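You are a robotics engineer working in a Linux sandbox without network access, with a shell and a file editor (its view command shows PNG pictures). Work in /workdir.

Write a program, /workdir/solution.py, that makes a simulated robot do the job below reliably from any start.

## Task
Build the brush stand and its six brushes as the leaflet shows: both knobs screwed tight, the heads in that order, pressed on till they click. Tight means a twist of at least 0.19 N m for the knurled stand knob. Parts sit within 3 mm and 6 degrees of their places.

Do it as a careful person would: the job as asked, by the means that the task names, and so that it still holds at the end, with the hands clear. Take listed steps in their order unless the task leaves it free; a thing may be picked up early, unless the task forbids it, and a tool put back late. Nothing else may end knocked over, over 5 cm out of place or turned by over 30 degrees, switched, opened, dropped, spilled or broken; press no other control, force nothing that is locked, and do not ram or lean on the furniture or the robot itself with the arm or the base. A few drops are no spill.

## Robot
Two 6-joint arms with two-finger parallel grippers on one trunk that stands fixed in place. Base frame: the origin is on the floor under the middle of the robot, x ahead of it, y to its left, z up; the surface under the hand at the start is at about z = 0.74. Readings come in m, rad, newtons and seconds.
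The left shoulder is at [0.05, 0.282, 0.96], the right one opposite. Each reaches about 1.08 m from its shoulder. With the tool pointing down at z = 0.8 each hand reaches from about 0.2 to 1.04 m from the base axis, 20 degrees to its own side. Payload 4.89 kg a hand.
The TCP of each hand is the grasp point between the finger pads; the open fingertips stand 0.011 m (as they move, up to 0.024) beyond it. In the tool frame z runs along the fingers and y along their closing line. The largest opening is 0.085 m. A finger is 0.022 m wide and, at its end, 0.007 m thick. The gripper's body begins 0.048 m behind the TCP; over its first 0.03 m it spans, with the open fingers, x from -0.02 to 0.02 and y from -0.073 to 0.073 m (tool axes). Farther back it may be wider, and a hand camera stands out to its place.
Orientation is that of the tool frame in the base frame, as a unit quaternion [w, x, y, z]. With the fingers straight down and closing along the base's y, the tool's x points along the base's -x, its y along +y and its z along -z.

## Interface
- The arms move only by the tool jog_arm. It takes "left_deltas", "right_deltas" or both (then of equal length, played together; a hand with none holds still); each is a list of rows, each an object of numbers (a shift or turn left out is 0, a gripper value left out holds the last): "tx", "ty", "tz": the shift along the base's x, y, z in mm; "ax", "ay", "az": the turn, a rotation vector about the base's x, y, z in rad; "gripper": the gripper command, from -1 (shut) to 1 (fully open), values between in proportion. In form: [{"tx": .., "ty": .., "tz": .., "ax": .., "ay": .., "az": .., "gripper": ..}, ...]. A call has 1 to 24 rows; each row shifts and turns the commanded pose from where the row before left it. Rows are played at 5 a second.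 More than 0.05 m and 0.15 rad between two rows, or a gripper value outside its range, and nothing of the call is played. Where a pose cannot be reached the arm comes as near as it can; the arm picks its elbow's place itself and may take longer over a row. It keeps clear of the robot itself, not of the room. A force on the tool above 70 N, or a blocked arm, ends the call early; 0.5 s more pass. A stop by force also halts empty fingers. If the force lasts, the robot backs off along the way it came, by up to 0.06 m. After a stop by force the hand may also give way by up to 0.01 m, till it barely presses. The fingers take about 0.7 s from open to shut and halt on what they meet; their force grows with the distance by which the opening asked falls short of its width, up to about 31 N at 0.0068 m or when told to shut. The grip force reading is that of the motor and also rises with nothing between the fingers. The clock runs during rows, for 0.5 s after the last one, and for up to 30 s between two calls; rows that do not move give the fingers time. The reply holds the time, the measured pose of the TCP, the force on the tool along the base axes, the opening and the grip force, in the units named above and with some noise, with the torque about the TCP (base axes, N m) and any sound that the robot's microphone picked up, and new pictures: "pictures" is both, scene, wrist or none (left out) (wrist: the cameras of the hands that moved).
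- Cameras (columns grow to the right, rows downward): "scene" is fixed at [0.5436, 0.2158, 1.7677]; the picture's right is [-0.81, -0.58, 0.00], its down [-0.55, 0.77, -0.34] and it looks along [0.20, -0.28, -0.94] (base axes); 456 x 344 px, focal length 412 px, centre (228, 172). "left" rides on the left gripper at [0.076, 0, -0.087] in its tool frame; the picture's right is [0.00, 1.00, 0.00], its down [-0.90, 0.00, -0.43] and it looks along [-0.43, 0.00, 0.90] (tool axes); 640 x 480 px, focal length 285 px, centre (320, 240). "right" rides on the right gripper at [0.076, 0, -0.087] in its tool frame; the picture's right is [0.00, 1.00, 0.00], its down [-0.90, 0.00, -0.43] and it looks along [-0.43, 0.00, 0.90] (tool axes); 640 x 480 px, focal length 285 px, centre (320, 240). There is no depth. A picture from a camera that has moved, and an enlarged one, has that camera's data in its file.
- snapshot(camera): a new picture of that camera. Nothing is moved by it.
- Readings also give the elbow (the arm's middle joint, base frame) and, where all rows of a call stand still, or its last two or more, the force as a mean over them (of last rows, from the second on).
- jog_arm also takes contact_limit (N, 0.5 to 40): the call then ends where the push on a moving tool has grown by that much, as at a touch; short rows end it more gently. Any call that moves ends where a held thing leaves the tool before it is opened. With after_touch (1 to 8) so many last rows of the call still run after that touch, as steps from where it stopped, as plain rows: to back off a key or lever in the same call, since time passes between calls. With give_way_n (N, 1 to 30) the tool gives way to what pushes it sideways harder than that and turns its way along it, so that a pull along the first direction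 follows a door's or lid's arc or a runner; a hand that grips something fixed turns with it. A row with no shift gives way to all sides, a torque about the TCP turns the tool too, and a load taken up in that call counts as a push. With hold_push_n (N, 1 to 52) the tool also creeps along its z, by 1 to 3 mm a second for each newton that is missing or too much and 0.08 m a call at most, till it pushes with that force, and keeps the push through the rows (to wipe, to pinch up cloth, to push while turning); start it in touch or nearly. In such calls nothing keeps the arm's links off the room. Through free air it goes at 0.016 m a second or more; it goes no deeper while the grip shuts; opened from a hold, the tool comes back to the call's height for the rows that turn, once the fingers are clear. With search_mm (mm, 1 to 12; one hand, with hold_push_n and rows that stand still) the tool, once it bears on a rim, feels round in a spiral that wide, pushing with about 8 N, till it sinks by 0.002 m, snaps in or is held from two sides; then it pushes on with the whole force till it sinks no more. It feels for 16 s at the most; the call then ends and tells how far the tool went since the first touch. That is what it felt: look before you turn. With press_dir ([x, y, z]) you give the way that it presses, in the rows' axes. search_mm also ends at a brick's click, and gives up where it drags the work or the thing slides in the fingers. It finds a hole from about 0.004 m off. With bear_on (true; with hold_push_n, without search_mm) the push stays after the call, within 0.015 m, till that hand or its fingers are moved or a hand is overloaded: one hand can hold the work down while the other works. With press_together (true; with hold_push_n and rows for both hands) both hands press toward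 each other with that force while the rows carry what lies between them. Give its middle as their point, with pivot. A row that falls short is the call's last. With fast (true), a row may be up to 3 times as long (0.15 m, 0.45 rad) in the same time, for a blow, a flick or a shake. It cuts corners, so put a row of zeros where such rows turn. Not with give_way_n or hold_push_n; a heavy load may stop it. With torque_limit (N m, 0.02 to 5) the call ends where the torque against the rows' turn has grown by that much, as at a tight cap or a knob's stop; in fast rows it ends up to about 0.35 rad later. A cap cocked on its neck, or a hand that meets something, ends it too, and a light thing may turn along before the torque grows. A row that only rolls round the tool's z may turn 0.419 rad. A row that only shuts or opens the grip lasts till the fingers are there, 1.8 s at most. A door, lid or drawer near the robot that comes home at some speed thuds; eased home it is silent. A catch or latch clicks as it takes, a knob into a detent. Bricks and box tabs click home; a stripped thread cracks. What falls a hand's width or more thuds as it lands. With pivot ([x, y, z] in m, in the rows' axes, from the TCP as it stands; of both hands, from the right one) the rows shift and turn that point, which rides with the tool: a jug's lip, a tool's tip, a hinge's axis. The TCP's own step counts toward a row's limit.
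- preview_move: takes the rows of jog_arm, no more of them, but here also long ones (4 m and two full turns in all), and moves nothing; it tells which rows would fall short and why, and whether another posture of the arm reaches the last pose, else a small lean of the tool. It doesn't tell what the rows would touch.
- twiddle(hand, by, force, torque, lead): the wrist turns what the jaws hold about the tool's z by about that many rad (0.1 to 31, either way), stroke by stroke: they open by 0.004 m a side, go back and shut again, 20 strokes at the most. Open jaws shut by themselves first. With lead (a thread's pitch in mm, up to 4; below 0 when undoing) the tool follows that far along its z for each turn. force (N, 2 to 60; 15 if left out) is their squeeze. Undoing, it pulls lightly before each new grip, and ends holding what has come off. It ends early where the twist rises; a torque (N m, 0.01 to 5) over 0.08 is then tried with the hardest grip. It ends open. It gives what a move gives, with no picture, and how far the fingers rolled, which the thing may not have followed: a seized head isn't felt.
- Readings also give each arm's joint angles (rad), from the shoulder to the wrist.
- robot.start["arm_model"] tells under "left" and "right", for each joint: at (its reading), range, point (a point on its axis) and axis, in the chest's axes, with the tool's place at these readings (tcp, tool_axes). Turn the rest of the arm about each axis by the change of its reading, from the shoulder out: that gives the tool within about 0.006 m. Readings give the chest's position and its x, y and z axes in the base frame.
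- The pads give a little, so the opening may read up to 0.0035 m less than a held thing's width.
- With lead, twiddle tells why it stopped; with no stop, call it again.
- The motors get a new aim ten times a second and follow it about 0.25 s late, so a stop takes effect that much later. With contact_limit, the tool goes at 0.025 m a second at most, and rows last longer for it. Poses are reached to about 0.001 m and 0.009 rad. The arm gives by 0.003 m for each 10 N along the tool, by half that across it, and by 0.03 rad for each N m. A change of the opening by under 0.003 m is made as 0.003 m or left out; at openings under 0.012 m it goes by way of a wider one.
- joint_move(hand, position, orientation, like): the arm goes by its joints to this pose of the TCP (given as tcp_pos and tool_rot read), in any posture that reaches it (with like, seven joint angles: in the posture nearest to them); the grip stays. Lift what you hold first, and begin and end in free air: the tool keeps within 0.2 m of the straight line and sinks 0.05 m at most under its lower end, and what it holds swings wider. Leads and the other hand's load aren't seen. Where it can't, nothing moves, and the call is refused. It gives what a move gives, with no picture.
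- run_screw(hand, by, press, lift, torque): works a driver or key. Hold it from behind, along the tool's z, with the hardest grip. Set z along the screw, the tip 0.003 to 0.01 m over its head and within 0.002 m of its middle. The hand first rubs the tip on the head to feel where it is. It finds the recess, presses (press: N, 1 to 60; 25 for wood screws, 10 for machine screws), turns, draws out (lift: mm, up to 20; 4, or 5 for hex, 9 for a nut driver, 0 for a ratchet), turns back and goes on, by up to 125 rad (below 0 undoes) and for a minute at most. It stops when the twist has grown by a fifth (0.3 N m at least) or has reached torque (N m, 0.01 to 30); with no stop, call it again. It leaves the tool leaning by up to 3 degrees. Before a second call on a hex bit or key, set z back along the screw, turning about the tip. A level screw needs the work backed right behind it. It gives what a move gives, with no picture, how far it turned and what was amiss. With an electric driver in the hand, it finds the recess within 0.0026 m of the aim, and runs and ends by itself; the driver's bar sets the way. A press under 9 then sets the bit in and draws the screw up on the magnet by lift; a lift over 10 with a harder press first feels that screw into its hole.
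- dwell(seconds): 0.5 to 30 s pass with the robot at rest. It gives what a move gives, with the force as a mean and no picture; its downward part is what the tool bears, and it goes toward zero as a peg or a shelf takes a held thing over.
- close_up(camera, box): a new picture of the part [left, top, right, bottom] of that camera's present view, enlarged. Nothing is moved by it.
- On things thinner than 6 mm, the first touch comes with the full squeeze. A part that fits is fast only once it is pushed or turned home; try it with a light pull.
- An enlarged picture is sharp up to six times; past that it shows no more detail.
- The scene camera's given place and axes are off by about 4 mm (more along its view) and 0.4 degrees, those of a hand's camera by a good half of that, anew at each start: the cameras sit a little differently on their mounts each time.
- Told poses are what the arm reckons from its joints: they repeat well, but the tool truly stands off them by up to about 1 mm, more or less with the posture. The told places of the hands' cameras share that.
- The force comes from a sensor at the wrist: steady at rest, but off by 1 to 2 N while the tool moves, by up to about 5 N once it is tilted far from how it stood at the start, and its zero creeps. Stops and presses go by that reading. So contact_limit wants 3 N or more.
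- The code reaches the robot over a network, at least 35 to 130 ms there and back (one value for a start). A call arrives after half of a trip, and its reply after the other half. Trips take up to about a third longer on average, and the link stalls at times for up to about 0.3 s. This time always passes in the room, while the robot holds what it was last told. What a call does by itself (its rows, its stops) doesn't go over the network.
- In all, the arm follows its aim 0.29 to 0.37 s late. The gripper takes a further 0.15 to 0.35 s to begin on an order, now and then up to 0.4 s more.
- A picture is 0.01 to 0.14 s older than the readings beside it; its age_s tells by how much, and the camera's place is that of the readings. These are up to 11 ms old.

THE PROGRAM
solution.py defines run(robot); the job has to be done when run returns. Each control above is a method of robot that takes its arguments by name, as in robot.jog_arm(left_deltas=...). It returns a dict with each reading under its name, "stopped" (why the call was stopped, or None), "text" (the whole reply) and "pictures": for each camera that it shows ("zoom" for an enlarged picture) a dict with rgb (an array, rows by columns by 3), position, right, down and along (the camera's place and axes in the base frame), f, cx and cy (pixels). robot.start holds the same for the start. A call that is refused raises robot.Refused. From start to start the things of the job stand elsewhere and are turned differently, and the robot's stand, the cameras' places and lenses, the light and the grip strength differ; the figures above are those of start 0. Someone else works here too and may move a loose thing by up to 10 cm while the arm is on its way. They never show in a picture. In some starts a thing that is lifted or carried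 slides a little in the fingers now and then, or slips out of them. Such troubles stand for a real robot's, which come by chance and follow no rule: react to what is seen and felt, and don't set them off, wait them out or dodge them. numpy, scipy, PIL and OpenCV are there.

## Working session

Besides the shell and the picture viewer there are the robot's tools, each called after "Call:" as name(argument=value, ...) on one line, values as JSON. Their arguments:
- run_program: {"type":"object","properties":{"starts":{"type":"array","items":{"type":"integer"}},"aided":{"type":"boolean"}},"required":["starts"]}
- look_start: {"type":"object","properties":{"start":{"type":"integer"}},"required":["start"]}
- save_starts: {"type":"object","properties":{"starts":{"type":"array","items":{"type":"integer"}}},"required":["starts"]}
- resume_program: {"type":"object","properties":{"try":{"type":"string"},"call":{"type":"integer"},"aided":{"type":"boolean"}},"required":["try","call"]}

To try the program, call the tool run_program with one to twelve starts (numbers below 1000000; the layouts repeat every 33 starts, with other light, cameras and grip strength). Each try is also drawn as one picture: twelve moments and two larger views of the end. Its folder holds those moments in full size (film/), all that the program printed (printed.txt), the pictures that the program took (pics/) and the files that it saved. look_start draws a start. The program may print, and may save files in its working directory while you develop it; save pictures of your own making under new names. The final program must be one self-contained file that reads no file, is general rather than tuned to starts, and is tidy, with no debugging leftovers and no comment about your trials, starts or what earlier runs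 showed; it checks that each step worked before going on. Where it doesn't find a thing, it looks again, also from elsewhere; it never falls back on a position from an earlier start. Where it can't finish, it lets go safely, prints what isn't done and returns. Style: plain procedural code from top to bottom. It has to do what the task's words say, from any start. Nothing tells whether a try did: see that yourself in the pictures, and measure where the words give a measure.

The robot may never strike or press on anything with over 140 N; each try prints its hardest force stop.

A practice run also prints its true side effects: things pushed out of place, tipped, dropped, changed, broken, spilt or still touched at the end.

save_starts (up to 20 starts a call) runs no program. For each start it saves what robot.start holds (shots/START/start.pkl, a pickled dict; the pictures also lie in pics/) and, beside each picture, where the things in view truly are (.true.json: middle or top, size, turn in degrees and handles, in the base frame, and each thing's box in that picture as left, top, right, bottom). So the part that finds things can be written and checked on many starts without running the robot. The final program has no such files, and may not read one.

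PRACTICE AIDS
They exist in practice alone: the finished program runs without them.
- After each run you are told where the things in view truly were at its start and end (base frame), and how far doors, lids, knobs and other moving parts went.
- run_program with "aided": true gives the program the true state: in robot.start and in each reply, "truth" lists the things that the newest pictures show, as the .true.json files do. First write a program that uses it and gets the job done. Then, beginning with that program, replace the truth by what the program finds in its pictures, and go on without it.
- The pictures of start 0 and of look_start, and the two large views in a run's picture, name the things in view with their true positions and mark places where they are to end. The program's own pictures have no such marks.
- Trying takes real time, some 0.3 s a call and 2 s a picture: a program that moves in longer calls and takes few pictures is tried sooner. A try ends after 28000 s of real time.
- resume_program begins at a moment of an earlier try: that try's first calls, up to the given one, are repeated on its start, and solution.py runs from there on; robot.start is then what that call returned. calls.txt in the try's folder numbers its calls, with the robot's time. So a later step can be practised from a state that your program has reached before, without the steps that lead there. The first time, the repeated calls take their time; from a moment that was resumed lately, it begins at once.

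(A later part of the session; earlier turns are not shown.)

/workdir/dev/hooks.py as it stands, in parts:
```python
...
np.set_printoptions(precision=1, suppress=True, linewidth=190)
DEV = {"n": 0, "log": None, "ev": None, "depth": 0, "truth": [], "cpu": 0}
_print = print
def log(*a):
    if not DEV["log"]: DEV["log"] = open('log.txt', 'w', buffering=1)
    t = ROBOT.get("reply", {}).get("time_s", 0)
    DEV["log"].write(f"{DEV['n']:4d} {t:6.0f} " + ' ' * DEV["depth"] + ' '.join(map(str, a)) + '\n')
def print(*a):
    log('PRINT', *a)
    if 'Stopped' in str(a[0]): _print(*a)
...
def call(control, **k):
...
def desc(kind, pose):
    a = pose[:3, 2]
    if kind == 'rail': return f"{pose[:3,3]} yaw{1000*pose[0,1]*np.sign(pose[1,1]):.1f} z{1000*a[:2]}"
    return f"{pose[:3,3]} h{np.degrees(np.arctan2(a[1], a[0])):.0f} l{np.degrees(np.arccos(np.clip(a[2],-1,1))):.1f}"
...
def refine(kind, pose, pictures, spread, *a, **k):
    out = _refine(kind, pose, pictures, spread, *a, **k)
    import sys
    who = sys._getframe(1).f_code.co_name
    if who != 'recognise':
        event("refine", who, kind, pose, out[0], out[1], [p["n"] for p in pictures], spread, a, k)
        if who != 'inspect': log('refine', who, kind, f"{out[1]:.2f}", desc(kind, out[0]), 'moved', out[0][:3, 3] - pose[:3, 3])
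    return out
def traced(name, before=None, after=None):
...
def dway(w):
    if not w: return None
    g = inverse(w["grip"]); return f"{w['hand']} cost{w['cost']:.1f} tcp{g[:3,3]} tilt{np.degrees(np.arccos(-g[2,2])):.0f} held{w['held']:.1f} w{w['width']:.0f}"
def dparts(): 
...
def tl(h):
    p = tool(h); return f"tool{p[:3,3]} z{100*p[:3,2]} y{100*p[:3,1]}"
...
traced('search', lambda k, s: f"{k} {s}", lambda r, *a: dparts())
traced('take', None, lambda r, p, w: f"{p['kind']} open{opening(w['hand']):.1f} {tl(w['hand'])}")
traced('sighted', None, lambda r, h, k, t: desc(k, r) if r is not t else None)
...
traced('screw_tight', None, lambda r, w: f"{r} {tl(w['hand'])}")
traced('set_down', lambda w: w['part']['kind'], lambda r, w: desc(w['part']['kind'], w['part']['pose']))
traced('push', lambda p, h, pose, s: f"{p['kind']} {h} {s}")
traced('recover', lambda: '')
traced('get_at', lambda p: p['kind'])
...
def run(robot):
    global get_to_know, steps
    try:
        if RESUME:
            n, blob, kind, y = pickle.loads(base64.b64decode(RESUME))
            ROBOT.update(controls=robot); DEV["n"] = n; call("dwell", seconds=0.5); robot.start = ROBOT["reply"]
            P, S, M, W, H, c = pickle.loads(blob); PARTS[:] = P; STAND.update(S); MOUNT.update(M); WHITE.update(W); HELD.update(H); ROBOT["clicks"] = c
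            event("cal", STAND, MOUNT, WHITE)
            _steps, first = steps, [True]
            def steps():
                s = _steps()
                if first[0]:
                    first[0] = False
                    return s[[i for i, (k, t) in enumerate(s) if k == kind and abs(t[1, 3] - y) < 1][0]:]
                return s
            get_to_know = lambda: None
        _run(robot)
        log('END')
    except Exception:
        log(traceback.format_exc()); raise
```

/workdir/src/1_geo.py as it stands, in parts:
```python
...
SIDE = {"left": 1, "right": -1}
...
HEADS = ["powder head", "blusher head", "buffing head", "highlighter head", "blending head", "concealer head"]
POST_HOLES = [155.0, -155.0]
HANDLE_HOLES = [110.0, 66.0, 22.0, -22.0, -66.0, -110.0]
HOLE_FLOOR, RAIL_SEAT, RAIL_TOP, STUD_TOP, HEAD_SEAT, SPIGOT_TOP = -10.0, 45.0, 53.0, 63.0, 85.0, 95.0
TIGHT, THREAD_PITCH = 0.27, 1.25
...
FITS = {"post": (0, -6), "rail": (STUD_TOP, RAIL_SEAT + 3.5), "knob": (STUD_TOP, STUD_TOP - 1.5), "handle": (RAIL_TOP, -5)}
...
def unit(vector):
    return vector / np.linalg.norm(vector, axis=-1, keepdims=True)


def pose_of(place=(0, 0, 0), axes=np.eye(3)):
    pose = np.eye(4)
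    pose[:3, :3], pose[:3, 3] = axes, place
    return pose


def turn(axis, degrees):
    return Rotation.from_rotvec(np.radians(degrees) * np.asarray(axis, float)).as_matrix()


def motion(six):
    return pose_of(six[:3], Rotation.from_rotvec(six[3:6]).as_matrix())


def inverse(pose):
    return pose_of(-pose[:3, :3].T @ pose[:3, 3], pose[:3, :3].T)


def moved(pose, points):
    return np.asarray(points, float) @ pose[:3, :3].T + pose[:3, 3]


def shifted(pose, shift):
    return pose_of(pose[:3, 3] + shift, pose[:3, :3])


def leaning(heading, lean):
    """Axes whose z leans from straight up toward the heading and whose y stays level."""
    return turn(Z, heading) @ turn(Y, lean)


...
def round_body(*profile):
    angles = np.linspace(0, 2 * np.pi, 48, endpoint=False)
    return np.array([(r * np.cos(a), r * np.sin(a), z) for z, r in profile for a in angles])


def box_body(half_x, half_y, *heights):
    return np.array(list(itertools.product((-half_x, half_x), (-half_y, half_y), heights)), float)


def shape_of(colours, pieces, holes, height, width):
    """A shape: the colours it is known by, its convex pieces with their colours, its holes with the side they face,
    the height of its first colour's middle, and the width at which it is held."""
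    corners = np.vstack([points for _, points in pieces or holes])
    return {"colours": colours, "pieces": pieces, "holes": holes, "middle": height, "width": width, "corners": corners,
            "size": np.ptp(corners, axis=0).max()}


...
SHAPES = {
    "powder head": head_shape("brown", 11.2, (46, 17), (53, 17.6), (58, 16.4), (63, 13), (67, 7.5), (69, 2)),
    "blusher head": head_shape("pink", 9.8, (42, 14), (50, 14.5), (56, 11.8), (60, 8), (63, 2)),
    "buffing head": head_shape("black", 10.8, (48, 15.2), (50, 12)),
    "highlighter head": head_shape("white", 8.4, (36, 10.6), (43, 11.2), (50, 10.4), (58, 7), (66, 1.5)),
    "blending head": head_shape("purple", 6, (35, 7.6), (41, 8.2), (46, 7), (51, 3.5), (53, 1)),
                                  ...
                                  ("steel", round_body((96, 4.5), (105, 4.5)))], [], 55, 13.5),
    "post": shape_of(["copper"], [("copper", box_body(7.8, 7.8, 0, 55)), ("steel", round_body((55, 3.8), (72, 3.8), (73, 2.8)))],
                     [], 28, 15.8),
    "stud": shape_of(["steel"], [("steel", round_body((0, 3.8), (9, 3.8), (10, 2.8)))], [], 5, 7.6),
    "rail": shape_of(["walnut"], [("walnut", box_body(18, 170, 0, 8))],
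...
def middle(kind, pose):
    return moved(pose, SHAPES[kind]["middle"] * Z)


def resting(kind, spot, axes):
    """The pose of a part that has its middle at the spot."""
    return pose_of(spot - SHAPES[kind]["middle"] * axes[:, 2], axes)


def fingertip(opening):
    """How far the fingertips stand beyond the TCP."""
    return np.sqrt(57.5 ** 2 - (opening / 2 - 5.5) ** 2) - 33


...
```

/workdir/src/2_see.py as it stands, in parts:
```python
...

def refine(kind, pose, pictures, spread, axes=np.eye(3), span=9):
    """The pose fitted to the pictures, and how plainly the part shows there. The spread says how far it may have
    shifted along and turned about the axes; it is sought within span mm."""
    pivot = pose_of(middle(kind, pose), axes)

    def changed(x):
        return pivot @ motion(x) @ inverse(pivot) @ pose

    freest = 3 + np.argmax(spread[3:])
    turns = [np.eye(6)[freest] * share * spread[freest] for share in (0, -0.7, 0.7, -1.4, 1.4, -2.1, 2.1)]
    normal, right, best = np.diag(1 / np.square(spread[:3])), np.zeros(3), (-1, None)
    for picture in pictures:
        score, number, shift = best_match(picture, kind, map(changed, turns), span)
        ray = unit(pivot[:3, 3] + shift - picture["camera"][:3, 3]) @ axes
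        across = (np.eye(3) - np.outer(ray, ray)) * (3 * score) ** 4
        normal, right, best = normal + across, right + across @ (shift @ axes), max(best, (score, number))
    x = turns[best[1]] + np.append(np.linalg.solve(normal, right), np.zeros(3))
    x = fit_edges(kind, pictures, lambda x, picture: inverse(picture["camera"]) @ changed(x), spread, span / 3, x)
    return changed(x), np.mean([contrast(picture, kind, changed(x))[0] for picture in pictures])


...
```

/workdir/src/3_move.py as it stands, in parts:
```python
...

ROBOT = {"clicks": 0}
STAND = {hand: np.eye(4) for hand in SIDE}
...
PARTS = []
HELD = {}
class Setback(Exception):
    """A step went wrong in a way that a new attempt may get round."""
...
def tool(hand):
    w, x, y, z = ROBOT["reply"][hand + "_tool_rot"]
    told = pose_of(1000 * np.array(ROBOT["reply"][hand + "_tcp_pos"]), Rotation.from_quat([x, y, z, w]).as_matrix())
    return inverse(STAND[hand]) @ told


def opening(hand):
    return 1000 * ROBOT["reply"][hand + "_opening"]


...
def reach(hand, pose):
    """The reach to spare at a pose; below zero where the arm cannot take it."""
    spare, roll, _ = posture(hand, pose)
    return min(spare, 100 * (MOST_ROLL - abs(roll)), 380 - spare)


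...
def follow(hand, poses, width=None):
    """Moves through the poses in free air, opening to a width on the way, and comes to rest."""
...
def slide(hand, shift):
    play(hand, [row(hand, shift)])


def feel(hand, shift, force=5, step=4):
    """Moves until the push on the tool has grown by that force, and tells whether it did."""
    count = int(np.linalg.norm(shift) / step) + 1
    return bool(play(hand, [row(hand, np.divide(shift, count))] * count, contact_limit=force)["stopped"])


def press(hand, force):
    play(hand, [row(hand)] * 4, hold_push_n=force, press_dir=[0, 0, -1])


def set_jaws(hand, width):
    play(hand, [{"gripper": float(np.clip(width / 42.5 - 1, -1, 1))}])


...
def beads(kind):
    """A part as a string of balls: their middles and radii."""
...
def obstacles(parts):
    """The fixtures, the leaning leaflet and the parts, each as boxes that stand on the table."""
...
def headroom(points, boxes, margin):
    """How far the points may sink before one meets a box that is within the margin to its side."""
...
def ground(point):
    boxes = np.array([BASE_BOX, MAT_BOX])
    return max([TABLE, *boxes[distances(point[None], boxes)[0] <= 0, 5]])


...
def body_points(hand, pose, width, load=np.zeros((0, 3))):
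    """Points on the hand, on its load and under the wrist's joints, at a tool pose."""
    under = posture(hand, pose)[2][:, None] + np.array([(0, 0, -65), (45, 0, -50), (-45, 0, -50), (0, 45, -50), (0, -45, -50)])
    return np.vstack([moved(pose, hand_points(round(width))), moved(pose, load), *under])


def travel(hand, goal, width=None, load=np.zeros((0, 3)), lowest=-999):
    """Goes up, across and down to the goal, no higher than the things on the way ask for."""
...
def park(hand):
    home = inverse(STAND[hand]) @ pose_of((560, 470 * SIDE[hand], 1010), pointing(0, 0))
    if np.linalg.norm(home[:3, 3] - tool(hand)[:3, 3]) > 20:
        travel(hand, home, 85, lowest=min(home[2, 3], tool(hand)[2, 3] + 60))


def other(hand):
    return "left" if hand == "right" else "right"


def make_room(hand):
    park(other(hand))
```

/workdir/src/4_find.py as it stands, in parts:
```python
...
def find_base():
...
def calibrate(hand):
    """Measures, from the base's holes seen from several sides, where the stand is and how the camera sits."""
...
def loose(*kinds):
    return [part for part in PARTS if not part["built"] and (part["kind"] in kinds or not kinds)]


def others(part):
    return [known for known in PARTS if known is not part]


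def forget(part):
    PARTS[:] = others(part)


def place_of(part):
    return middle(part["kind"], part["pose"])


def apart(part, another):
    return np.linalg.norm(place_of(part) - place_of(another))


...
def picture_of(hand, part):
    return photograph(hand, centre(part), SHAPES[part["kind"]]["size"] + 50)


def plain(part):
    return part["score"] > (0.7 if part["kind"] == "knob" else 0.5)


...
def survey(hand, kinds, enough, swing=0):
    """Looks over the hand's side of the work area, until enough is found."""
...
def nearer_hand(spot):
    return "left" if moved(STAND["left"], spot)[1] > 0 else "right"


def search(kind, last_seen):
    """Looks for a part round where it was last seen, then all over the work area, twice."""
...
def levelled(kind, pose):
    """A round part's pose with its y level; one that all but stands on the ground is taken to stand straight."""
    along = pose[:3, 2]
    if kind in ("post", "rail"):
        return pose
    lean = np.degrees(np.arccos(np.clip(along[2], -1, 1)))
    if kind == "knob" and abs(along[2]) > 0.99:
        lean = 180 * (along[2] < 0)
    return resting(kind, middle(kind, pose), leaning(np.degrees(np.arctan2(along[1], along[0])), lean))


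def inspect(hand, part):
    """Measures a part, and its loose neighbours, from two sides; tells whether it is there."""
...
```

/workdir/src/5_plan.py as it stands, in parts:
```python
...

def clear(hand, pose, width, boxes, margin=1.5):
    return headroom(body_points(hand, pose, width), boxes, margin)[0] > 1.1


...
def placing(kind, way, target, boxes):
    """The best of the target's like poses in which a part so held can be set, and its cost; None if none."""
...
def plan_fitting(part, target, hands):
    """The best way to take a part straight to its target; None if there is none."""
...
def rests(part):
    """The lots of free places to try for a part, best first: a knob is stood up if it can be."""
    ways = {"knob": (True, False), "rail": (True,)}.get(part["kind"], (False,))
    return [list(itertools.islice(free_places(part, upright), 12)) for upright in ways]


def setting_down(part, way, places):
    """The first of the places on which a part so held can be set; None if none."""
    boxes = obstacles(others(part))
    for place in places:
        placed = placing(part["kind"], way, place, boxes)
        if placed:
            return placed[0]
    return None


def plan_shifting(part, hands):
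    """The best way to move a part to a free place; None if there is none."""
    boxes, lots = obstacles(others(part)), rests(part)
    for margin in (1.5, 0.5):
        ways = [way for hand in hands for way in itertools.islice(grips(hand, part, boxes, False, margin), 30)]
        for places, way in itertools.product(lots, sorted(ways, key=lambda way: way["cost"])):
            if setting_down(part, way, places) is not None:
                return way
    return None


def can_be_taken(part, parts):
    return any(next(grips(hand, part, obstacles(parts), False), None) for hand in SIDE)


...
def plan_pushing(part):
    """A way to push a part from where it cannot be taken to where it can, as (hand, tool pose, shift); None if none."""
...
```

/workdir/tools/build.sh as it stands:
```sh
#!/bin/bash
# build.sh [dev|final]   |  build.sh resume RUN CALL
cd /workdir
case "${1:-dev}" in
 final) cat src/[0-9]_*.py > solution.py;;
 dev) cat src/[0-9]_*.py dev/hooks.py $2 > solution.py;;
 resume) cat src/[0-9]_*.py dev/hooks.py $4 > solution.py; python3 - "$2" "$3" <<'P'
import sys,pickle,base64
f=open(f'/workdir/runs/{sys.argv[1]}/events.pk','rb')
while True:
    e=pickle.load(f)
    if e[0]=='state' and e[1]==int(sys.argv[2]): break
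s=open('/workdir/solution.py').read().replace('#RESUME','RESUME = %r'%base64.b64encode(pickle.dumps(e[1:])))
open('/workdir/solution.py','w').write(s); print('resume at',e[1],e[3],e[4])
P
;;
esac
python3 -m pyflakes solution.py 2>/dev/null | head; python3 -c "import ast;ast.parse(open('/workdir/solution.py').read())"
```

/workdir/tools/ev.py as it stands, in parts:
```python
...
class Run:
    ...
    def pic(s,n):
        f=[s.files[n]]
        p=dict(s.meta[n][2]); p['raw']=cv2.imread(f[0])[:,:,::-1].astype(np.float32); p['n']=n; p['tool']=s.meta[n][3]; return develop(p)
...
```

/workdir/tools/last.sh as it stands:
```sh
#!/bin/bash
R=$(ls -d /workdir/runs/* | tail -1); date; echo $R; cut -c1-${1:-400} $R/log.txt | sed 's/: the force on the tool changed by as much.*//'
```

View /workdir/v/m.png

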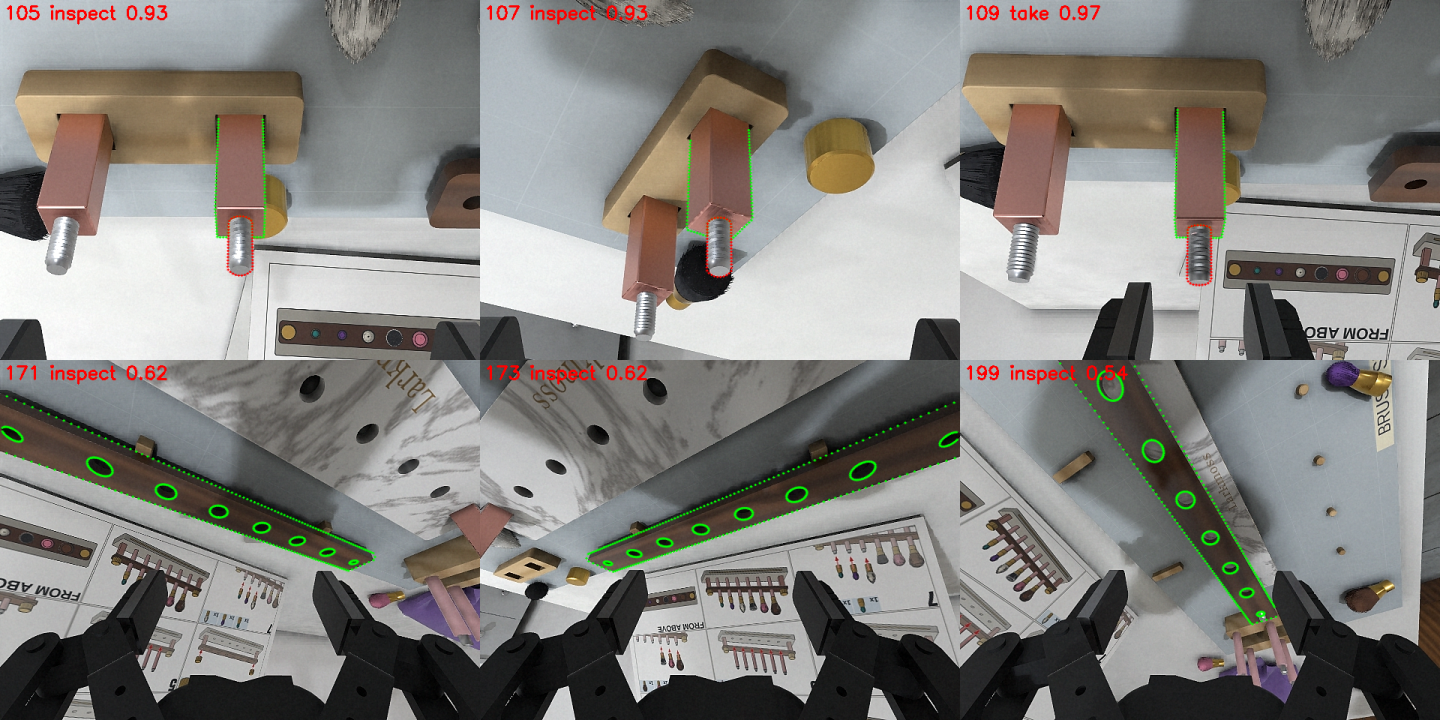

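```bash
cd /workdir && cat > /tmp/a.py <<'E'
exec(open('/workdir/tools/ev.py').read().split("if __name__")[0])
r=Run('025_start26')
def post(h,b,sr):
    body=np.vstack([box_body(h,h-b,b,55-b),box_body(h-b,h,b,55-b),box_body(h-b,h-b,0,55)])
    SHAPES['post']=shape_of(["copper"], [("copper", body), ("steel", round_body((55, sr), (72, sr), (73, sr-1)))],[], 28, 15.8)
for h,b,sr in ((7.8,0,3.8),(8,0.3,3.8),(8,0.5,3.9),(8,0.5,4),(8,0.8,3.9)):
    post(h,b,sr); print(h,b,sr); out=[]
    for n in (105,137,133,167,109,141,115,147):
        e=[e for e in r.ref if n in e[6] and e[2]=='post'][0]
        start=e[3] if n in(115,147) else pose_of(np.round(e[4][:3,3]/[10,1,10])*[10,1,10])
        q,s=refine('post',start,[r.pic(k) for k in e[6]],e[7],*e[8],**e[9]); out.append(f"{n}:{q[:3,3]-start[:3,3]} {np.degrees(q[0,2]):.1f}")
    print('  ',' '.join(out))
E
python3 /tmp/a.py
```

```text
7.8 0 3.8
   105:[-0.13  0.04  0.24] -0.0 137:[-0.39  0.15  0.33] 0.2 133:[0.19 0.47 0.41] 0.2 167:[-0.07  0.43  0.22] 0.2 109:[-0.57 -0.1   0.32] 0.9 141:[-0.54 -0.11  0.3 ] 1.0 115:[-0.43 -0.48 -0.8 ] 1.7 147:[-0.52 -0.25  0.48] 1.8
8 0.3 3.8
   105:[-0.05 -0.    0.27] -0.1 137:[-0.35  0.08  0.34] 0.2 133:[0.19 0.48 0.41] 0.2 167:[-0.03  0.33  0.27] 0.2 109:[ 0.3  -0.08  0.13] 0.8 141:[ 0.29 -0.11  0.12] 0.9 115:[-0.5  -0.53 -0.92] 1.4 147:[ 0.19 -0.23 -0.04] 0.8
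8 0.5 3.9
   105:[-0.03 -0.1   0.24] -0.0 137:[-0.22 -0.01  0.39] 0.1 133:[0.2  0.46 0.52] 0.1 167:[0.18 0.26 0.32] 0.0 109:[ 0.2  -0.06  0.16] 0.9 141:[ 0.27 -0.11  0.14] 0.9 115:[-0.6  -0.52 -0.98] 1.5 147:[-0.1  -0.25 -0.01] 1.0
8 0.5 4
   105:[-0.03 -0.11  0.27] -0.0 137:[-0.22  0.    0.44] 0.1 133:[0.23 0.46 0.55] 0.1 167:[0.21 0.27 0.37] -0.0 109:[ 0.32 -0.05  0.15] 0.9 141:[ 0.26 -0.09  0.14] 1.0 115:[-0.76 -0.51 -0.91] 1.7 147:[ 0.14 -0.27 -0.28] 1.7
8 0.8 3.9
   105:[ 0.12 -0.29  0.25] -0.2 137:[-0.05 -0.18  0.47] -0.1 133:[0.17 0.45 0.61] 0.1 167:[0.37 0.14 0.34] -0.2 109:[ 0.19 -0.04  0.2 ] 0.8 141:[ 0.25 -0.08  0.17] 0.9 115:[-0.85 -0.53 -1.02] 1.8 147:[ 0.26 -0.25 -0.4 ] 1.4
```

```bash
cd /workdir && python3 - <<'E'
import re
def sub(f,a,b,n=1):
    s=open(f).read(); assert s.count(a)>=1,(f,a); open(f,'w').write(s.replace(a,b) if n==0 else s.replace(a,b,n))
g='src/1_geo.py'
sub(g,'''    "post": shape_of(["copper"], [("copper", box_body(7.8, 7.8, 0, 55)), ("steel", round_body((55, 3.8), (72, 3.8), (73, 2.8)))],
                     [], 28, 15.8),
    "stud": shape_of(["steel"], [("steel", round_body((0, 3.8), (9, 3.8), (10, 2.8)))], [], 5, 7.6),''',
'''    "post": shape_of(["copper"], [("copper", np.vstack([box_body(8, 7.6, 0, 54.8), box_body(7.6, 8, 0, 54.8)])),
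                                  ("steel", round_body((55, 3.9), (72, 3.9), (73, 2.9)))], [], 28, 16),
    "stud": shape_of(["steel"], [("steel", round_body((0, 3.9), (9, 3.9), (10, 2.9)))], [], 5, 7.8),''')
s='src/2_see.py'
sub(s,'''def refine(kind, pose, pictures, spread, axes=np.eye(3), span=9):
    """The pose fitted to the pictures, and how plainly the part shows there. The spread says how far it may have
    shifted along and turned about the axes; it is sought within span mm."""
    pivot = pose_of(middle(kind, pose), axes)
''','''def refine(kind, pose, pictures, spread, pivot=None, span=9):
    """The pose fitted to the pictures, and how plainly the part shows there. The spread says how far it may have
    shifted along and turned about the pivot's axes; it is sought within span mm."""
    pivot = pose_of(middle(kind, pose)) if pivot is None else pivot
    axes = pivot[:3, :3]
''')
sub(s,'ray = unit(pivot[:3, 3] + shift - picture','ray = unit(middle(kind, pose) + shift - picture')
f='src/4_find.py'
sub(f,'''return part["score"] > (0.7 if part["kind"] == "knob" else 0.5)''','''return part["score"] > {"knob": 0.7, "rail": 0.35}.get(part["kind"], 0.5)''')
sub(f,'''    lean = np.degrees(np.arccos(np.clip(along[2], -1, 1)))
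    if kind == "knob" and abs(along[2]) > 0.99:
        lean = 180 * (along[2] < 0)
    return resting(kind, middle(kind, pose), leaning(np.degrees(np.arctan2(along[1], along[0])), lean))''',
'''    spot, lean = middle(kind, pose), np.degrees(np.arccos(np.clip(along[2], -1, 1)))
    if kind == "knob" and abs(along[2]) > 0.99:
        lean = 180 * (along[2] < 0)
    if kind == "knob" and lean in (0, 180) and abs(spot[2] - 9 - ground(spot)) < 2:
        spot[2] = ground(spot) + 9
    return resting(kind, spot, leaning(np.degrees(np.arctan2(along[1], along[0])), lean))''')
p='src/5_plan.py'
sub(p,'''def clear(hand, pose, width, boxes, margin=1.5):
    return headroom(body_points(hand, pose, width), boxes, margin)[0] > 1.1''','''def clear(hand, pose, width, boxes, margin=1.5):
    return headroom(body_points(hand, pose, width), boxes, margin)[0] > 1.1''')
sub(p,'''def setting_down(part, way, places):
    """The first of the places on which a part so held can be set; None if none."""
    boxes = obstacles(others(part))
    for place in places:
        placed = placing(part["kind"], way, place, boxes)
        if placed:
            return placed[0]
    return None
''','''def setting_down(part, way, places):
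    """The first of the places on which a part so held can be set, from 1 mm above; None if none."""
    boxes = obstacles(others(part))
    for place in places:
        placed = placing(part["kind"], way, shifted(place, Z), boxes)
        if placed:
            return placed[0]
    return None
''')
sub(p,'''            if setting_down(part, way, places) is not None:
                return way
''','''            place = setting_down(part, way, places)
            if place is not None:
                return way | {"place": place}
''')
sub('src/3_move.py','ROBOT = {"clicks": 0}','ROBOT = {"clicks": 0, "upset": False}')
E
cat > src/6_handle.py <<'E'


# ---------------------------------------------------------------- Taking and setting down

def measure(hand, part):
    """Has the hand measure a loose part; one that is no longer there is looked for."""
    if part.get("measured") != hand and not inspect(hand, part):
        forget(part)
        search(part["kind"], place_of(part))
        raise Setback(f"the {part['kind']} was not where it had been")


def prepare(part, plan):
    """The way to take a part that plan(hands) finds, once the hand that takes it has measured it; None if none."""
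    way = plan(SIDE)
    first = way["hand"] if way else nearer_hand(place_of(part))
    for hand in (first, other(first)):
        if hand == first or plan([hand]):
            measure(hand, part)
            way = plan([hand])
            if way:
                return way
    return None


def held_pose(way):
    return tool(way["hand"]) @ way["grip"]


def check_hold(way):
    if not -6 < opening(way["hand"]) - way["held"] < 4:
        raise Setback(f"the {way['hand']} hand does not hold the {way['part']['kind']}")


def grasp(part, way):
    """Closes the fingers on a part, after a last look at it."""
    hand, kind = way["hand"], part["kind"]
    make_room(hand)
    travel(hand, shifted(part["pose"] @ inverse(way["grip"]), 45 * Z), way["width"])
    pose, score = refine(kind, part["pose"], [picture_of(hand, part)], [1.5, 1.5, 0.05, 0.002, 0.002, 0.03])
    part["measured"], drift = None, np.linalg.norm(pose[:3, 3] - part["pose"][:3, 3])
    if score < 0.55 * part["score"] or drift > 4:
        raise Setback(f"the {kind} has moved")
    if drift > 1.2 and kind in HEADS + ["knob"]:
        part["pose"] = pose
    goal = part["pose"] @ inverse(way["grip"])
    follow(hand, [shifted(goal, 45 * Z)])
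    if feel(hand, goal[:3, 3] - tool(hand)[:3, 3]):
        if tool(hand)[2, 3] > goal[2, 3] + 2.5:
            raise Setback(f"the fingers met something on their way to the {kind}")
        slide(hand, Z)
    set_jaws(hand, 0)
    # The pads centre and square the part, but leave it as it lay within their own plane.
    landing = inverse(tool(hand)) @ goal
    way.update(part=part, grip=motion([landing[0, 3], 0, landing[2, 3], 0, landing[0, 2], 0]) @ way["grip"])
    check_hold(way)
    forget(part)
    HELD[hand] = way


def look_at_grip(way):
    """Sees whether the part has slid down or swung in the fingers, and notes how it sits now."""
    hand, kind, before = way["hand"], way["part"]["kind"], held_pose(way)
    check_hold(way)
    picture, closing = picture_of(hand, {"kind": kind, "pose": before}), tool(hand)[:3, 1]
    ahead = unit(np.cross(closing, Z))
    pivot = pose_of(moved(tool(hand), (fingertip(way["held"]) - 8) * Z), np.column_stack([ahead, closing, np.cross(ahead, closing)]))
    fits = [refine(kind, before, [picture], [0.05, 0.3, slip, 0.002, swing, 0.002], pivot, span)
            for slip, swing, span in ((1, 0.002, 4), (8, 0.002, 14), (8, 0.12, 14))]
    pose, score = max(fits, key=lambda fit: fit[1] - 0.6 * np.linalg.norm(fit[0][:3, 2] - before[:3, 2]) ** 0.5 * 0.3)
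    if score < 0.25:
        raise Setback(f"the {kind} does not sit well in the fingers")
    if np.linalg.norm(pose[:3, 3] - before[:3, 3]) > 1.8:
        way["grip"] = inverse(tool(hand)) @ pose


def take(part, way):
    grasp(part, way)
    follow(way["hand"], [shifted(tool(way["hand"]), 45 * Z)])
    look_at_grip(way)


def carry(way, pose):
    """Brings the held part to a pose in free air."""
    kind = way["part"]["kind"]
    middles, radii = beads(kind)
    load = np.vstack([middles + side * radii[:, None] for side in (X, -X, Y, -Y)])
    travel(way["hand"], pose @ inverse(way["grip"]), load=moved(way["grip"], load))
    check_hold(way)


def aim(way, pose):
    """Brings the held part to a pose as exactly as the arm can. A swing of the wrist lets it land anew."""
    hand = way["hand"]
    follow(hand, [pose @ inverse(way["grip"])])
    for _ in range(6):
        if way["part"]["kind"] != "rail" or abs(held_pose(way)[:3, 1] @ pose[:3, 0]) < 0.002:
            break
        goal = pose @ inverse(way["grip"])
        follow(hand, [pose_of(goal[:3, 3], turn(Z, 2.5) @ goal[:3, :3]), goal])
    miss = (pose[:3, 3] - held_pose(way)[:3, 3]) * (1, 1, 0)
    if np.linalg.norm(miss) > 0.5:
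        slide(hand, miss)


def hops(pitch):
    """Level offsets in widening rings."""
    rings = [(0, 1), (1, 6), (1.9, 10)]
    return [radius * pitch * turn(Z, 360 * k / count) @ X for radius, count in rings for k in range(count)]


def lower_in(way, pose, entry, caught):
    """Lowers the held part toward a pose, into or onto what takes it. That begins at the entry's height, and the part
    is in once it is lower than caught. Where it meets a rim, it is lifted a little and tried beside."""
    hand, kind = way["hand"], way["part"]["kind"]
    carry(way, shifted(pose, (entry + 20 - pose[2, 3]) * Z))
    look_at_grip(way)
    level = entry + 8
    for hop in hops(1.1 if kind == "rail" else 1.5):
        trial = shifted(pose, hop + (level - pose[2, 3]) * Z)
        through_rail = kind == "handle" and level < entry - 25
        if through_rail:
            # Its foot is swung about the rail's hole.
            trial = trial @ motion([0, 0, 0, *np.cross(hop, Z) @ pose[:3, :3] / (RAIL_TOP - 4 - level)])
        aim(way, trial)
        feel(hand, (pose[2, 3] - 3 - level) * Z, 5, 3 if kind == "handle" else 2)
        press(hand, 6 if kind in ("rail", "knob") else 10)
        check_hold(way)
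        if held_pose(way)[2, 3] < caught:
            return
        level = held_pose(way)[2, 3] + 6
        slide(hand, 9 * Z)
        if kind != "handle" or level > entry - 25:
            look_at_grip(way)
    raise Setback(f"the {kind} did not go in")


def let_go(way, built=False):
    """Opens the fingers, draws them back and notes where the part is left."""
    hand, part = way["hand"], way["part"]
    part.update(pose=levelled(part["kind"], held_pose(way)), built=built, measured=None)
    del HELD[hand]
    PARTS.append(part)
    set_jaws(hand, way["held"] + 10)
    back = -tool(hand)[:3, 2] if built else Z
    follow(hand, [shifted(tool(hand), 40 * back)])


def set_down(way, pose):
    """Puts the held part down at a pose: on the ground, or in a rack."""
    rim = headroom(pose[None, :3, 3], obstacles([]), 0)[0]
    if rim < -5:
        lower_in(way, pose, pose[2, 3] - rim, pose[2, 3] + 5)
    else:
        carry(way, shifted(pose, 20 * Z))
        feel(way["hand"], -22 * Z, 4, 2)
    let_go(way)


def put_aside(way):
    """Puts down a part that could not be fitted: a loose one on a free place if there is one, else where it was."""
    part = way["part"]
    places = [setting_down(part, way, places) for places in rests(part) if part["kind"] in HEADS + ["knob"]]
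    set_down(way, next((place for place in places if place is not None), part["pose"]))


def push(part, hand, pose, shift):
    """Pushes a part along the ground with the shut fingers."""
    make_room(hand)
    travel(hand, shifted(pose, 45 * Z), 0)
    part["measured"] = None
    if not feel(hand, pose[:3, 3] - tool(hand)[:3, 3]):
        feel(hand, shift + 6 * unit(shift), 7)
        part["pose"] = shifted(part["pose"], (tool(hand)[:3, 3] - pose[:3, 3] - 6 * unit(shift)) * (1, 1, 0))
        slide(hand, -4 * unit(shift))
    follow(hand, [shifted(tool(hand), 45 * Z)])


def shift(part):
    """Moves a part to a free place if a hand can take it, and tells whether it did."""
    way = prepare(part, lambda hands: plan_shifting(part, hands))
    if way:
        take(part, way)
        set_down(way, way["place"])
    return bool(way)


def get_at(part):
    """Does one thing toward having a part where a hand can take it as it should: shifts it, or a neighbour that is
    in the way, or else pushes one of them. Tells whether there was anything to do."""
    near = sorted((known for known in loose("knob", *HEADS) if known is not part and apart(known, part) < 80),
                  key=lambda known: apart(known, part))
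    if shift(part):
        return True
    if can_be_taken(part, [known for known in others(part) if not any(known is one for one in near)]):
        if any(shift(neighbour) for neighbour in near):
            return True
    for candidate in [part] + near:
        plan = plan_pushing(candidate)
        if plan:
            push(candidate, *plan)
            return True
    return any(shift(neighbour) for neighbour in near)


def recover():
    """Brings both hands back to free air, empty. A part that has left the fingers is noted where it was last held."""
    for hand in SIDE:
        way = HELD.get(hand)
        if way and opening(hand) > 6:
            feel(hand, max(FITS[way["part"]["kind"]][0] + 10 - held_pose(way)[2, 3], 10) * Z, 15)
        if way and opening(hand) > 6:
            put_aside(way)
        elif way:
            del HELD[hand]
            PARTS.append(way["part"] | {"pose": held_pose(way), "measured": None})
        elif tool(hand)[2, 3] < 130:
            set_jaws(hand, opening(hand) + 6)
            feel(hand, 45 * Z, 10)
    ROBOT["upset"] = False


def persist(attempts, step, *arguments):
    """Repeats a step until it tells that it is done; tells whether it did."""
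    for _ in range(attempts):
        try:
            if ROBOT["upset"]:
                recover()
            if step(*arguments):
                return True
        except Setback as setback:
            ROBOT["upset"] = True
            print(f"Setback: {setback}")
    return False
E
cat > src/7_build.py <<'E'


# ---------------------------------------------------------------- Building

def screw_tight(way):
    hand = way["hand"]
    for _ in range(6):
        text = call("twiddle", hand=hand, by=31, torque=TIGHT, lead=THREAD_PITCH)["text"]
        if "rose to the torque" in text:
            return True
        if "nothing" in text:
            break
    return False


def click_on(way):
    """Presses the held head down until it clicks, taking a new grip if the fingers slide on it."""
    hand, clicks = way["hand"], way["clicks"]
    for _ in range(3):
        start = tool(hand)
        if ROBOT["clicks"] == clicks:
            feel(hand, (HEAD_SEAT - 8 - held_pose(way)[2, 3]) * Z, 24, 1)
        if ROBOT["clicks"] > clicks:
            return True
        set_jaws(hand, way["held"] + 8)
        follow(hand, [start])
        set_jaws(hand, 0)
    return False


def in_place(part, target, high=2):
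    off = part["pose"][:3, 3] - target[:3, 3]
    return np.hypot(*off[:2]) < 2.8 and -2 < off[2] < high and part["pose"][:3, 2] @ target[:3, 2] > np.cos(np.radians(5))


def sighted(hand, kind, target):
    """The target, moved to where the hand's camera finds the studs or the spigot that take the part."""
    under = "handle" if kind in HEADS else "post"
    holders = [part for part in PARTS if part["built"] and part["kind"] == under
               and (kind == "rail" or abs(part["pose"][1, 3] - target[1, 3]) < 10)]
    if kind == "knob":
        holders = [{"kind": "stud", "pose": target, "built": True, "score": 1}]
    if kind in ("post", "handle") or not all([inspect(hand, holder) for holder in holders]):
        return target
    tops = np.array([moved(holder["pose"], SHAPES[holder["kind"]]["size"] * Z) for holder in holders])
    swing = np.degrees(np.arctan2(tops[-1, 0] - tops[0, 0], tops[0, 1] - tops[-1, 1])) if kind == "rail" else 0
    return pose_of((*tops.mean(axis=0)[:2], target[2, 3]), turn(Z, swing))


def fit(kind, target):
    """One attempt at fitting a part of that kind; tells whether it is in its place."""
    if not loose(kind):
        search(kind, target[:3, 3])
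    part = min(loose(kind), key=lambda part: np.linalg.norm((place_of(part) - target[:3, 3]) * (3, 1, 0) + 300 * X))
    way = prepare(part, lambda hands: plan_fitting(part, target, hands))
    if not way:
        if not get_at(part):
            raise Setback(f"the {kind} cannot be got at")
        return False
    hand, way["clicks"] = way["hand"], ROBOT["clicks"]
    if kind in HEADS + ["knob"] and in_place(part, target, 9):
        seat = pose_of((*part["pose"][:2, 3], target[2, 3]))
        grasp(part, way)
    else:
        seat = sighted(hand, kind, target)
        take(part, way)
        placed = placing(kind, way, seat, obstacles(PARTS))
        if not placed:
            raise Setback(f"the {kind} cannot be brought to its place as it is held")
        lower_in(way, placed[0], *FITS[kind])
    fast = screw_tight(way) if kind == "knob" else click_on(way) if kind in HEADS else True
    let_go(way, True)
    part["pose"] = shifted(part["pose"], seat[:3, 3] - part["pose"][:3, 3])
    if not (inspect(hand, part) and in_place(part, target) and fast):
        part.update(built=False, measured=None)
        raise Setback(f"the {kind} does not sit as it should")
    return True


def steps():
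    """The leaflet's steps as (kind, place). The handles go in from the end that is farthest from their rack."""
    jobs = [("post", y, HOLE_FLOOR) for y in POST_HOLES] + [("rail", 0, RAIL_SEAT)] + [("knob", y, RAIL_TOP) for y in POST_HOLES[::-1]]
    jobs += [("handle", y, HOLE_FLOOR) for y in HANDLE_HOLES[::-1]] + [(kind, y, HEAD_SEAT) for kind, y in zip(HEADS, HANDLE_HOLES)]
    return [(kind, pose_of((0, y, z))) for kind, y, z in jobs]


def shut_in(part):
    """Whether the growing stand would put a part out of the hands' reach."""
    return not can_be_taken(part, [{"kind": kind, "pose": pose} for kind, pose in steps()
                                   if part["kind"] in HEADS or kind in ("post", "rail")])


def clear_ahead():
    """Moves one of the parts that the stand would shut in; tells whether no more can be done."""
    for part in filter(shut_in, loose("knob", *HEADS)):
        measure(nearer_hand(place_of(part)), part)
        if shut_in(part) and get_at(part):
            return False
    return True


def get_to_know():
    first = find_base()
    for hand in (first, other(first)):
        make_room(hand)
        if not (calibrate(hand) or calibrate(hand)):
            raise Setback(f"the {hand} camera cannot make out the base")
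        survey(hand, HEADS + ["knob"], lambda: False)
    return True


def stand_clear():
    for hand in SIDE:
        park(hand)
    return True


def run(robot):
    ROBOT.update(controls=robot, reply=robot.start)
    left_to_do = steps()
    ready = persist(2, get_to_know)
    while ready and left_to_do:
        kind, target = left_to_do[0]
        if kind in ("post", "handle") and not any(part["built"] and part["kind"] == kind for part in PARTS):
            persist(8, clear_ahead)
        ready = persist(10, fit, kind, target)
        if ready:
            left_to_do.pop(0)
    persist(3, stand_clear)
    if left_to_do:
        print("Stopped. Not done: " + ", ".join(kind for kind, _ in left_to_do))
E
python3 - <<'E'
s=open('/workdir/dev/hooks.py').read()
s=s.replace("get_to_know = lambda: None","get_to_know = lambda: True")
s=s.replace("np.arccos(-g[2,2])","np.arccos(np.clip(-g[2,2],-1,1))")
s=s.replace("traced('set_down', lambda w: w['part']['kind'], lambda r, w: desc(w['part']['kind'], w['part']['pose']))","traced('set_down', None, lambda r, w, p: f\"{w['part']['kind']} {desc(w['part']['kind'], w['part']['pose'])} for {desc(w['part']['kind'], p)}\")")
s=s.replace("traced('take', None,","traced('grasp', None,")
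s=s.replace("""        if who != 'inspect': log('refine', who, kind, f"{out[1]:.2f}", desc(kind, out[0]), 'moved', out[0][:3, 3] - pose[:3, 3])""",
"""        if who != 'inspect': DEV["fits"].append(f"{out[1]:.2f}{out[0][:3, 3] - pose[:3, 3]}{np.degrees(np.linalg.norm(out[0][:3, 2] - pose[:3, 2])):.1f}")""")
s=s.replace('"cpu": 0}','"cpu": 0, "fits": []}')
s=s.replace("""traced('recover',""","""def fits():
    s = ' '.join(DEV["fits"]); DEV["fits"].clear(); return s
_lag = look_at_grip
def look_at_grip(w):
    g = w["grip"]
    try: _lag(w)
    finally: log('grip', 'CHANGED' if w["grip"] is not g else '', fits(), desc(w['part']['kind'], held_pose(w)) if w["grip"] is not g else '')
traced('recover',""")
s=s.replace("""f"{p['kind']} open{opening(w['hand']):.1f} {tl(w['hand'])}")""","""f"{fits()} open{opening(w['hand']):.1f} {tl(w['hand'])}")""")
s=s.replace("    log('PRINT', *a)","    log('PRINT', *a, fits())")
open('/workdir/dev/hooks.py','w').write(s)
E
tools/build.sh resume 025_start26 201; grep -n "" runs/025_start26/calls.txt | sed -n '199,202p'
```

```text
resume at 201 knob -155.0
199:199 266.2 s close_up
200:200 269.4 s jog_arm
201:201 269.5 s close_up
202:202 273.2 s jog_arm
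```

Call:
resume_program(try="025_start26", call=201)

```text
start 26: the program ran to its end; ended at 1222 s after 274 calls; force stops 0; side effects: none; picture: runs/026_start26/film.png
truly, at the start (base frame, m): brush rail middle [0.921, 0.0, 0.772], turned -90.0 degrees; square stand post middle [0.886, -0.252, 0.794], turned -90.0 degrees; square stand post middle [0.886, -0.308, 0.794], turned -90.0 degrees; brush handle middle [0.766, 0.31, 0.81], turned -90.0 degrees; brush handle middle [0.766, 0.25, 0.81], turned -90.0 degrees; brush handle middle [0.826, 0.31, 0.81], turned -90.0 degrees; brush handle middle [0.826, 0.25, 0.81], turned -90.0 degrees; brush handle middle [0.886, 0.31, 0.81], turned -90.0 degrees; brush handle middle [0.886, 0.25, 0.81], turned -90.0 degrees; knurled stand knob middle [0.69, -0.27, 0.767], turned 119.0 degrees; knurled stand knob middle [0.936, -0.244, 0.767], turned 119.0 degrees; powder brush head middle [0.672, 0.282, 0.773], turned 114.0 degrees; blusher brush head middle [1.011, 0.391, 0.752], turned -154.0 degrees; buffing brush head middle [0.933, -0.359, 0.768], turned -35.0 degrees; highlighter brush head middle [0.822, -0.217, 0.769], turned -104.0 degrees; blending brush head middle [0.651, -0.021, 0.766], turned 48.0 degrees
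truly, at the end (base frame, m): brush rail middle [0.817, 0.0, 0.827], turned -90.0 degrees; square stand post middle [0.816, -0.155, 0.804], turned -92.0 degrees; brush handle middle [0.766, 0.31, 0.81], turned -90.0 degrees; brush handle middle [0.65, 0.193, 0.765], turned 0.0 degrees; brush handle middle [0.826, 0.31, 0.81], turned -90.0 degrees; brush handle middle [0.826, 0.25, 0.81], turned -90.0 degrees; brush handle middle [0.886, 0.31, 0.81], turned -90.0 degrees; brush handle middle [0.886, 0.25, 0.81], turned -90.0 degrees; knurled stand knob middle [0.816, -0.155, 0.84], turned 100.0 degrees; knurled stand knob middle [0.816, 0.155, 0.84], turned 105.0 degrees; powder brush head middle [0.672, 0.279, 0.772], turned 124.0 degrees; blusher brush head middle [1.011, 0.391, 0.752], turned -154.0 degrees; buffing brush head middle [0.933, -0.36, 0.768], turned -35.0 degrees; highlighter brush head middle [0.822, -0.217, 0.769], turned -104.0 degrees; blending brush head middle [0.651, -0.021, 0.766], turned 48.0 degrees; concealer brush head middle [0.657, -0.143, 0.765], turned 115.0 degrees
Stopped. Not done: handle, handle, handle, handle, handle, handle, powder head, blusher head, buffing head, highlighter head, blending head, concealer head
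```

```bash
cd /workdir && tools/last.sh 200 | head -75
```

```text
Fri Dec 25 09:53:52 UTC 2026
/workdir/runs/026_start26
 202    271 fit knob y-155 ======
 206    278  inspect -> right knob True 1.00 [-125.5 -270.3  -20. ] h0 l0.0 
 206    278  plan_fitting -> ['right'] right cost0.2 tcp[ 0.  0. 31.] tilt0 held25.5 w40 
 210    285   inspect -> right stud True 0.92 [   0.2 -154.7   53.1] h138 l0.0 
 210    285  sighted -> [   0.2 -154.7   53. ] h0 l0.0 
 215    295  grasp -> 0.93[-0.9  0.4  0. ]0.0 open25.5 tool[-125.5 -270.4   11. ] z[   0.    0. -100.] y[-7.4 99.7  0. ] 
 217    297  grip CHANGED 0.88[-0.1  0.3 -4.4]0.0 0.84[-0.   0.3 -4.6]0.0 0.87[-0.9  0.1 -3.8]3.4 [-125.4 -270.    20.8] h13 l0.0
 219    299  grip  0.89[-0.  -0.2 -0.4]0.0 0.89[-0.  -0.2 -0.4]0.0 0.90[-1.4 -0.2  0.9]4.1 
 223    305  press -> [   0.7 -154.6   59.1] h160 l0.3 F[ 0.1 -0.5  4.9] open25.5 
 224    370   STOP twiddle None | time_s: 370.0
 225    433   STOP twiddle None | time_s: 433.1
 226    479   STOP twiddle the twist at the wrist rose to the torque asked for | time_s: 478.8
 226    479  screw_tight -> True tool[   0.1 -155.2   85.6] z[  -0.4   -0.4 -100. ] y[20.3 97.9 -0.4] 
 232    488  inspect -> right knob True 0.85 [  -0.1 -155.    53.2] h0 l0.0 
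 232    488 fit -> True 
 232    488 fit knob y155 ======
 232    488  plan_fitting -> ['left', 'right'] None 
 236    496  inspect -> right knob True 1.00 [ 120.1 -243.9  -20. ] h0 l0.0 
 236    496  plan_fitting -> ['right'] None 
 236    496  plan_fitting -> ['left'] None 
 236    496  get_at knob
 236    496   plan_shifting -> knob ['left', 'right'] right cost0.2 tcp[ 0.  -0.  26.5] tilt0 held25.5 w40 
 236    496   plan_shifting -> knob ['right'] right cost0.2 tcp[ 0.  -0.  26.5] tilt0 held25.5 w40 
 241    508   grasp -> 0.96[-0.5 -0.3  0. ]0.0 open25.5 tool[ 120.1 -244.     6.2] z[   0.    -0.4 -100. ] y[ -3.  100.   -0.4] 
 243    509   grip  0.81[-0.   0.  -0.7]0.0 0.81[-0.   0.  -0.7]0.0 0.79[-0.3  0.  -0.6]1.4 
 247    519   set_down -> knob [-164.3 -209.5  -20. ] h0 l0.0 for [-165.  -209.9  -19. ] h0 l0.0 
 247    519 fit -> False cpu3.9
 247    519 fit knob y155 ======
 252    530  inspect -> left knob True 0.99 [-163.4 -209.1  -20. ] h0 l0.0 
 252    530  plan_fitting -> ['left'] left cost0.2 tcp[ 0. -0. 31.] tilt0 held25.5 w40 
 256    537   inspect -> left stud True 0.95 [  0.2 155.3  53.1] h90 l0.1 
 256    537  sighted -> [  0.2 155.3  53. ] h0 l0.0 
 261    548  grasp -> 0.95[-1.1 -0.   0. ]0.0 open25.5 tool[-163.8 -208.8   10.6] z[   0.4   -0.  -100. ] y[ 3.4 99.9  0. ] 
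 263    550  grip  0.95[-0.   0.  -1.6]0.0 0.95[-0.   0.  -1.7]0.0 0.96[-0.8  0.1 -1.2]3.0 
 265    553  grip CHANGED 0.92[-0.   0.3 -2. ]0.0 0.93[-0.   0.3 -2. ]0.0 0.94[-0.9  0.3 -1.5]3.4 [ -0.1 155.7  81.6] h-131 l0.2
 269    559  press -> [  1.1 154.6  58.3] h-45 l0.2 F[0.  0.2 5.9] open25.5 
 270    624   STOP twiddle None | time_s: 624.5
 271    687   STOP twiddle None | time_s: 687.1
 272    733   STOP twiddle the twist at the wrist rose to the torque asked for | time_s: 732.9
 272    733  screw_tight -> True tool[ -0.2 155.1  85.3] z[  -0.2   -0.4 -100. ] y[13.5 99.1 -0.4] 
 278    742  inspect -> left knob True 0.87 [  0.  154.8  53. ] h0 l0.0 
 278    742 fit -> True 
 278    742 fit handle y-110 ======
 283    756  inspect -> right handle True 0.98 [-50.3 250.1 -20.4] h-124 l0.1 
 283    756  plan_fitting -> ['right'] right cost0.2 tcp[ 3.9 -4.6 93. ] tilt45 held13.5 w28 
 288    765  grasp -> 0.73[-0.1 -0.2  0. ]0.1 open14.1 tool[-56.7 248.4  73.1] z[ 70.6   7.3 -70.4] y[-10.2  99.5   0.1] 
 290    766  grip CHANGED 0.45[ 0.   0.1 -0.3]0.2 0.46[ 0.   0.1 -0.3]0.2 0.53[ 10.7   1.2 -10.8]7.5 [-40.2 250.1  13.8] h-174 l7.6
 292    770  grip CHANGED 0.74[0.1 0.2 2.1]0.1 0.73[0.  0.2 4.2]0.1 0.85[13.4  0.2 -9.9]8.3 [  13.7 -109.9   63.4] h-179 l8.2
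 296    777  press -> [   0.4 -109.9   28. ] h-74 l0.1 F[-0.8 -1.4  9.5] open14.1 
 298    778  grip  0.84[-0.1 -0.4 -0.8]0.1 0.84[-0.1 -0.4 -0.8]0.1 0.86[-8.1 -0.4  0.3]4.6 
 302    784  press -> [   0.9 -109.7   27.7] h101 l0.4 F[-0.6 -1.2 10.2] open14.1 
 304    785  grip  0.84[-0.1 -0.4 -0. ]0.1 0.84[-0.1 -0.4  0. ]0.1 0.86[-10.2  -0.5   1.4]5.8 
 307    789  press -> [   0.1 -108.7   27.6] h-63 l0.1 F[-1.  -1.1  9.1] open14.1 
 309    790  grip  0.83[-0.1 -0.1 -0.6]0.1 0.83[-0.1 -0.1 -0.7]0.1 0.85[-9.4 -0.2  0.7]5.3 
 312    796  press -> [  -2.9 -108.1    3.2] h-14 l0.5 F[-4.  -1.1  3.6] open13.6 
 316    802  press -> [  -3.9 -109.6   -0.8] h-0 l2.6 F[-3.8 -1.1  4.8] open13.6 
 321    808  press -> [  -3.1 -110.7   -3.3] h46 l2.3 F[-5.  -1.1  5.6] open13.6 
 325    813  press -> [  -1.2 -110.4   -5. ] h110 l1.6 F[-5.  -1.1  5.7] open13.6 
 331    821  inspect -> right handle False 0.12 [   0. -110.  -10.] h110 l1.6 
 331    821 PRINT Setback: the handle does not sit as it should 
 331    821 recover 
 333    826 fit handle y-110 ======
 337    831  inspect -> right handle False 0.10 [   0. -110.  -10.] h110 l1.6 
 337    831  search handle [  -0.5 -108.5   45. ]
 349    833    part blending head 0.90 [-184.6   -4.8  -12.6] h-34 l83.4
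 349    833    part powder head 0.96 [-178.4  279.2  -13.3] h6 l80.5
 349    833    part blusher head 0.94 [172.6 410.4 -30.9] h-38 l82.4
 349    833    part concealer head 0.96 [ -69.7 -147.8  -11.6] h-116 l87.6
 349    833    part highlighter head 0.80 [ -26.8 -218.9  -12.2] h3 l85.6
 349    833    part buffing head 0.79 [ 126.9 -389.8  -30.7] h98 l82.9
 349    833 PRINT Setback: the handle was not where it had been 
 349    833 recover 
 349    833 fit handle y-110 ======
```

```bash
cd /workdir && python3 tools/ev.py 026_start26 3 0.75 281 285 290:0 290:2 292:0 298:0
```

```text
(no output)
```

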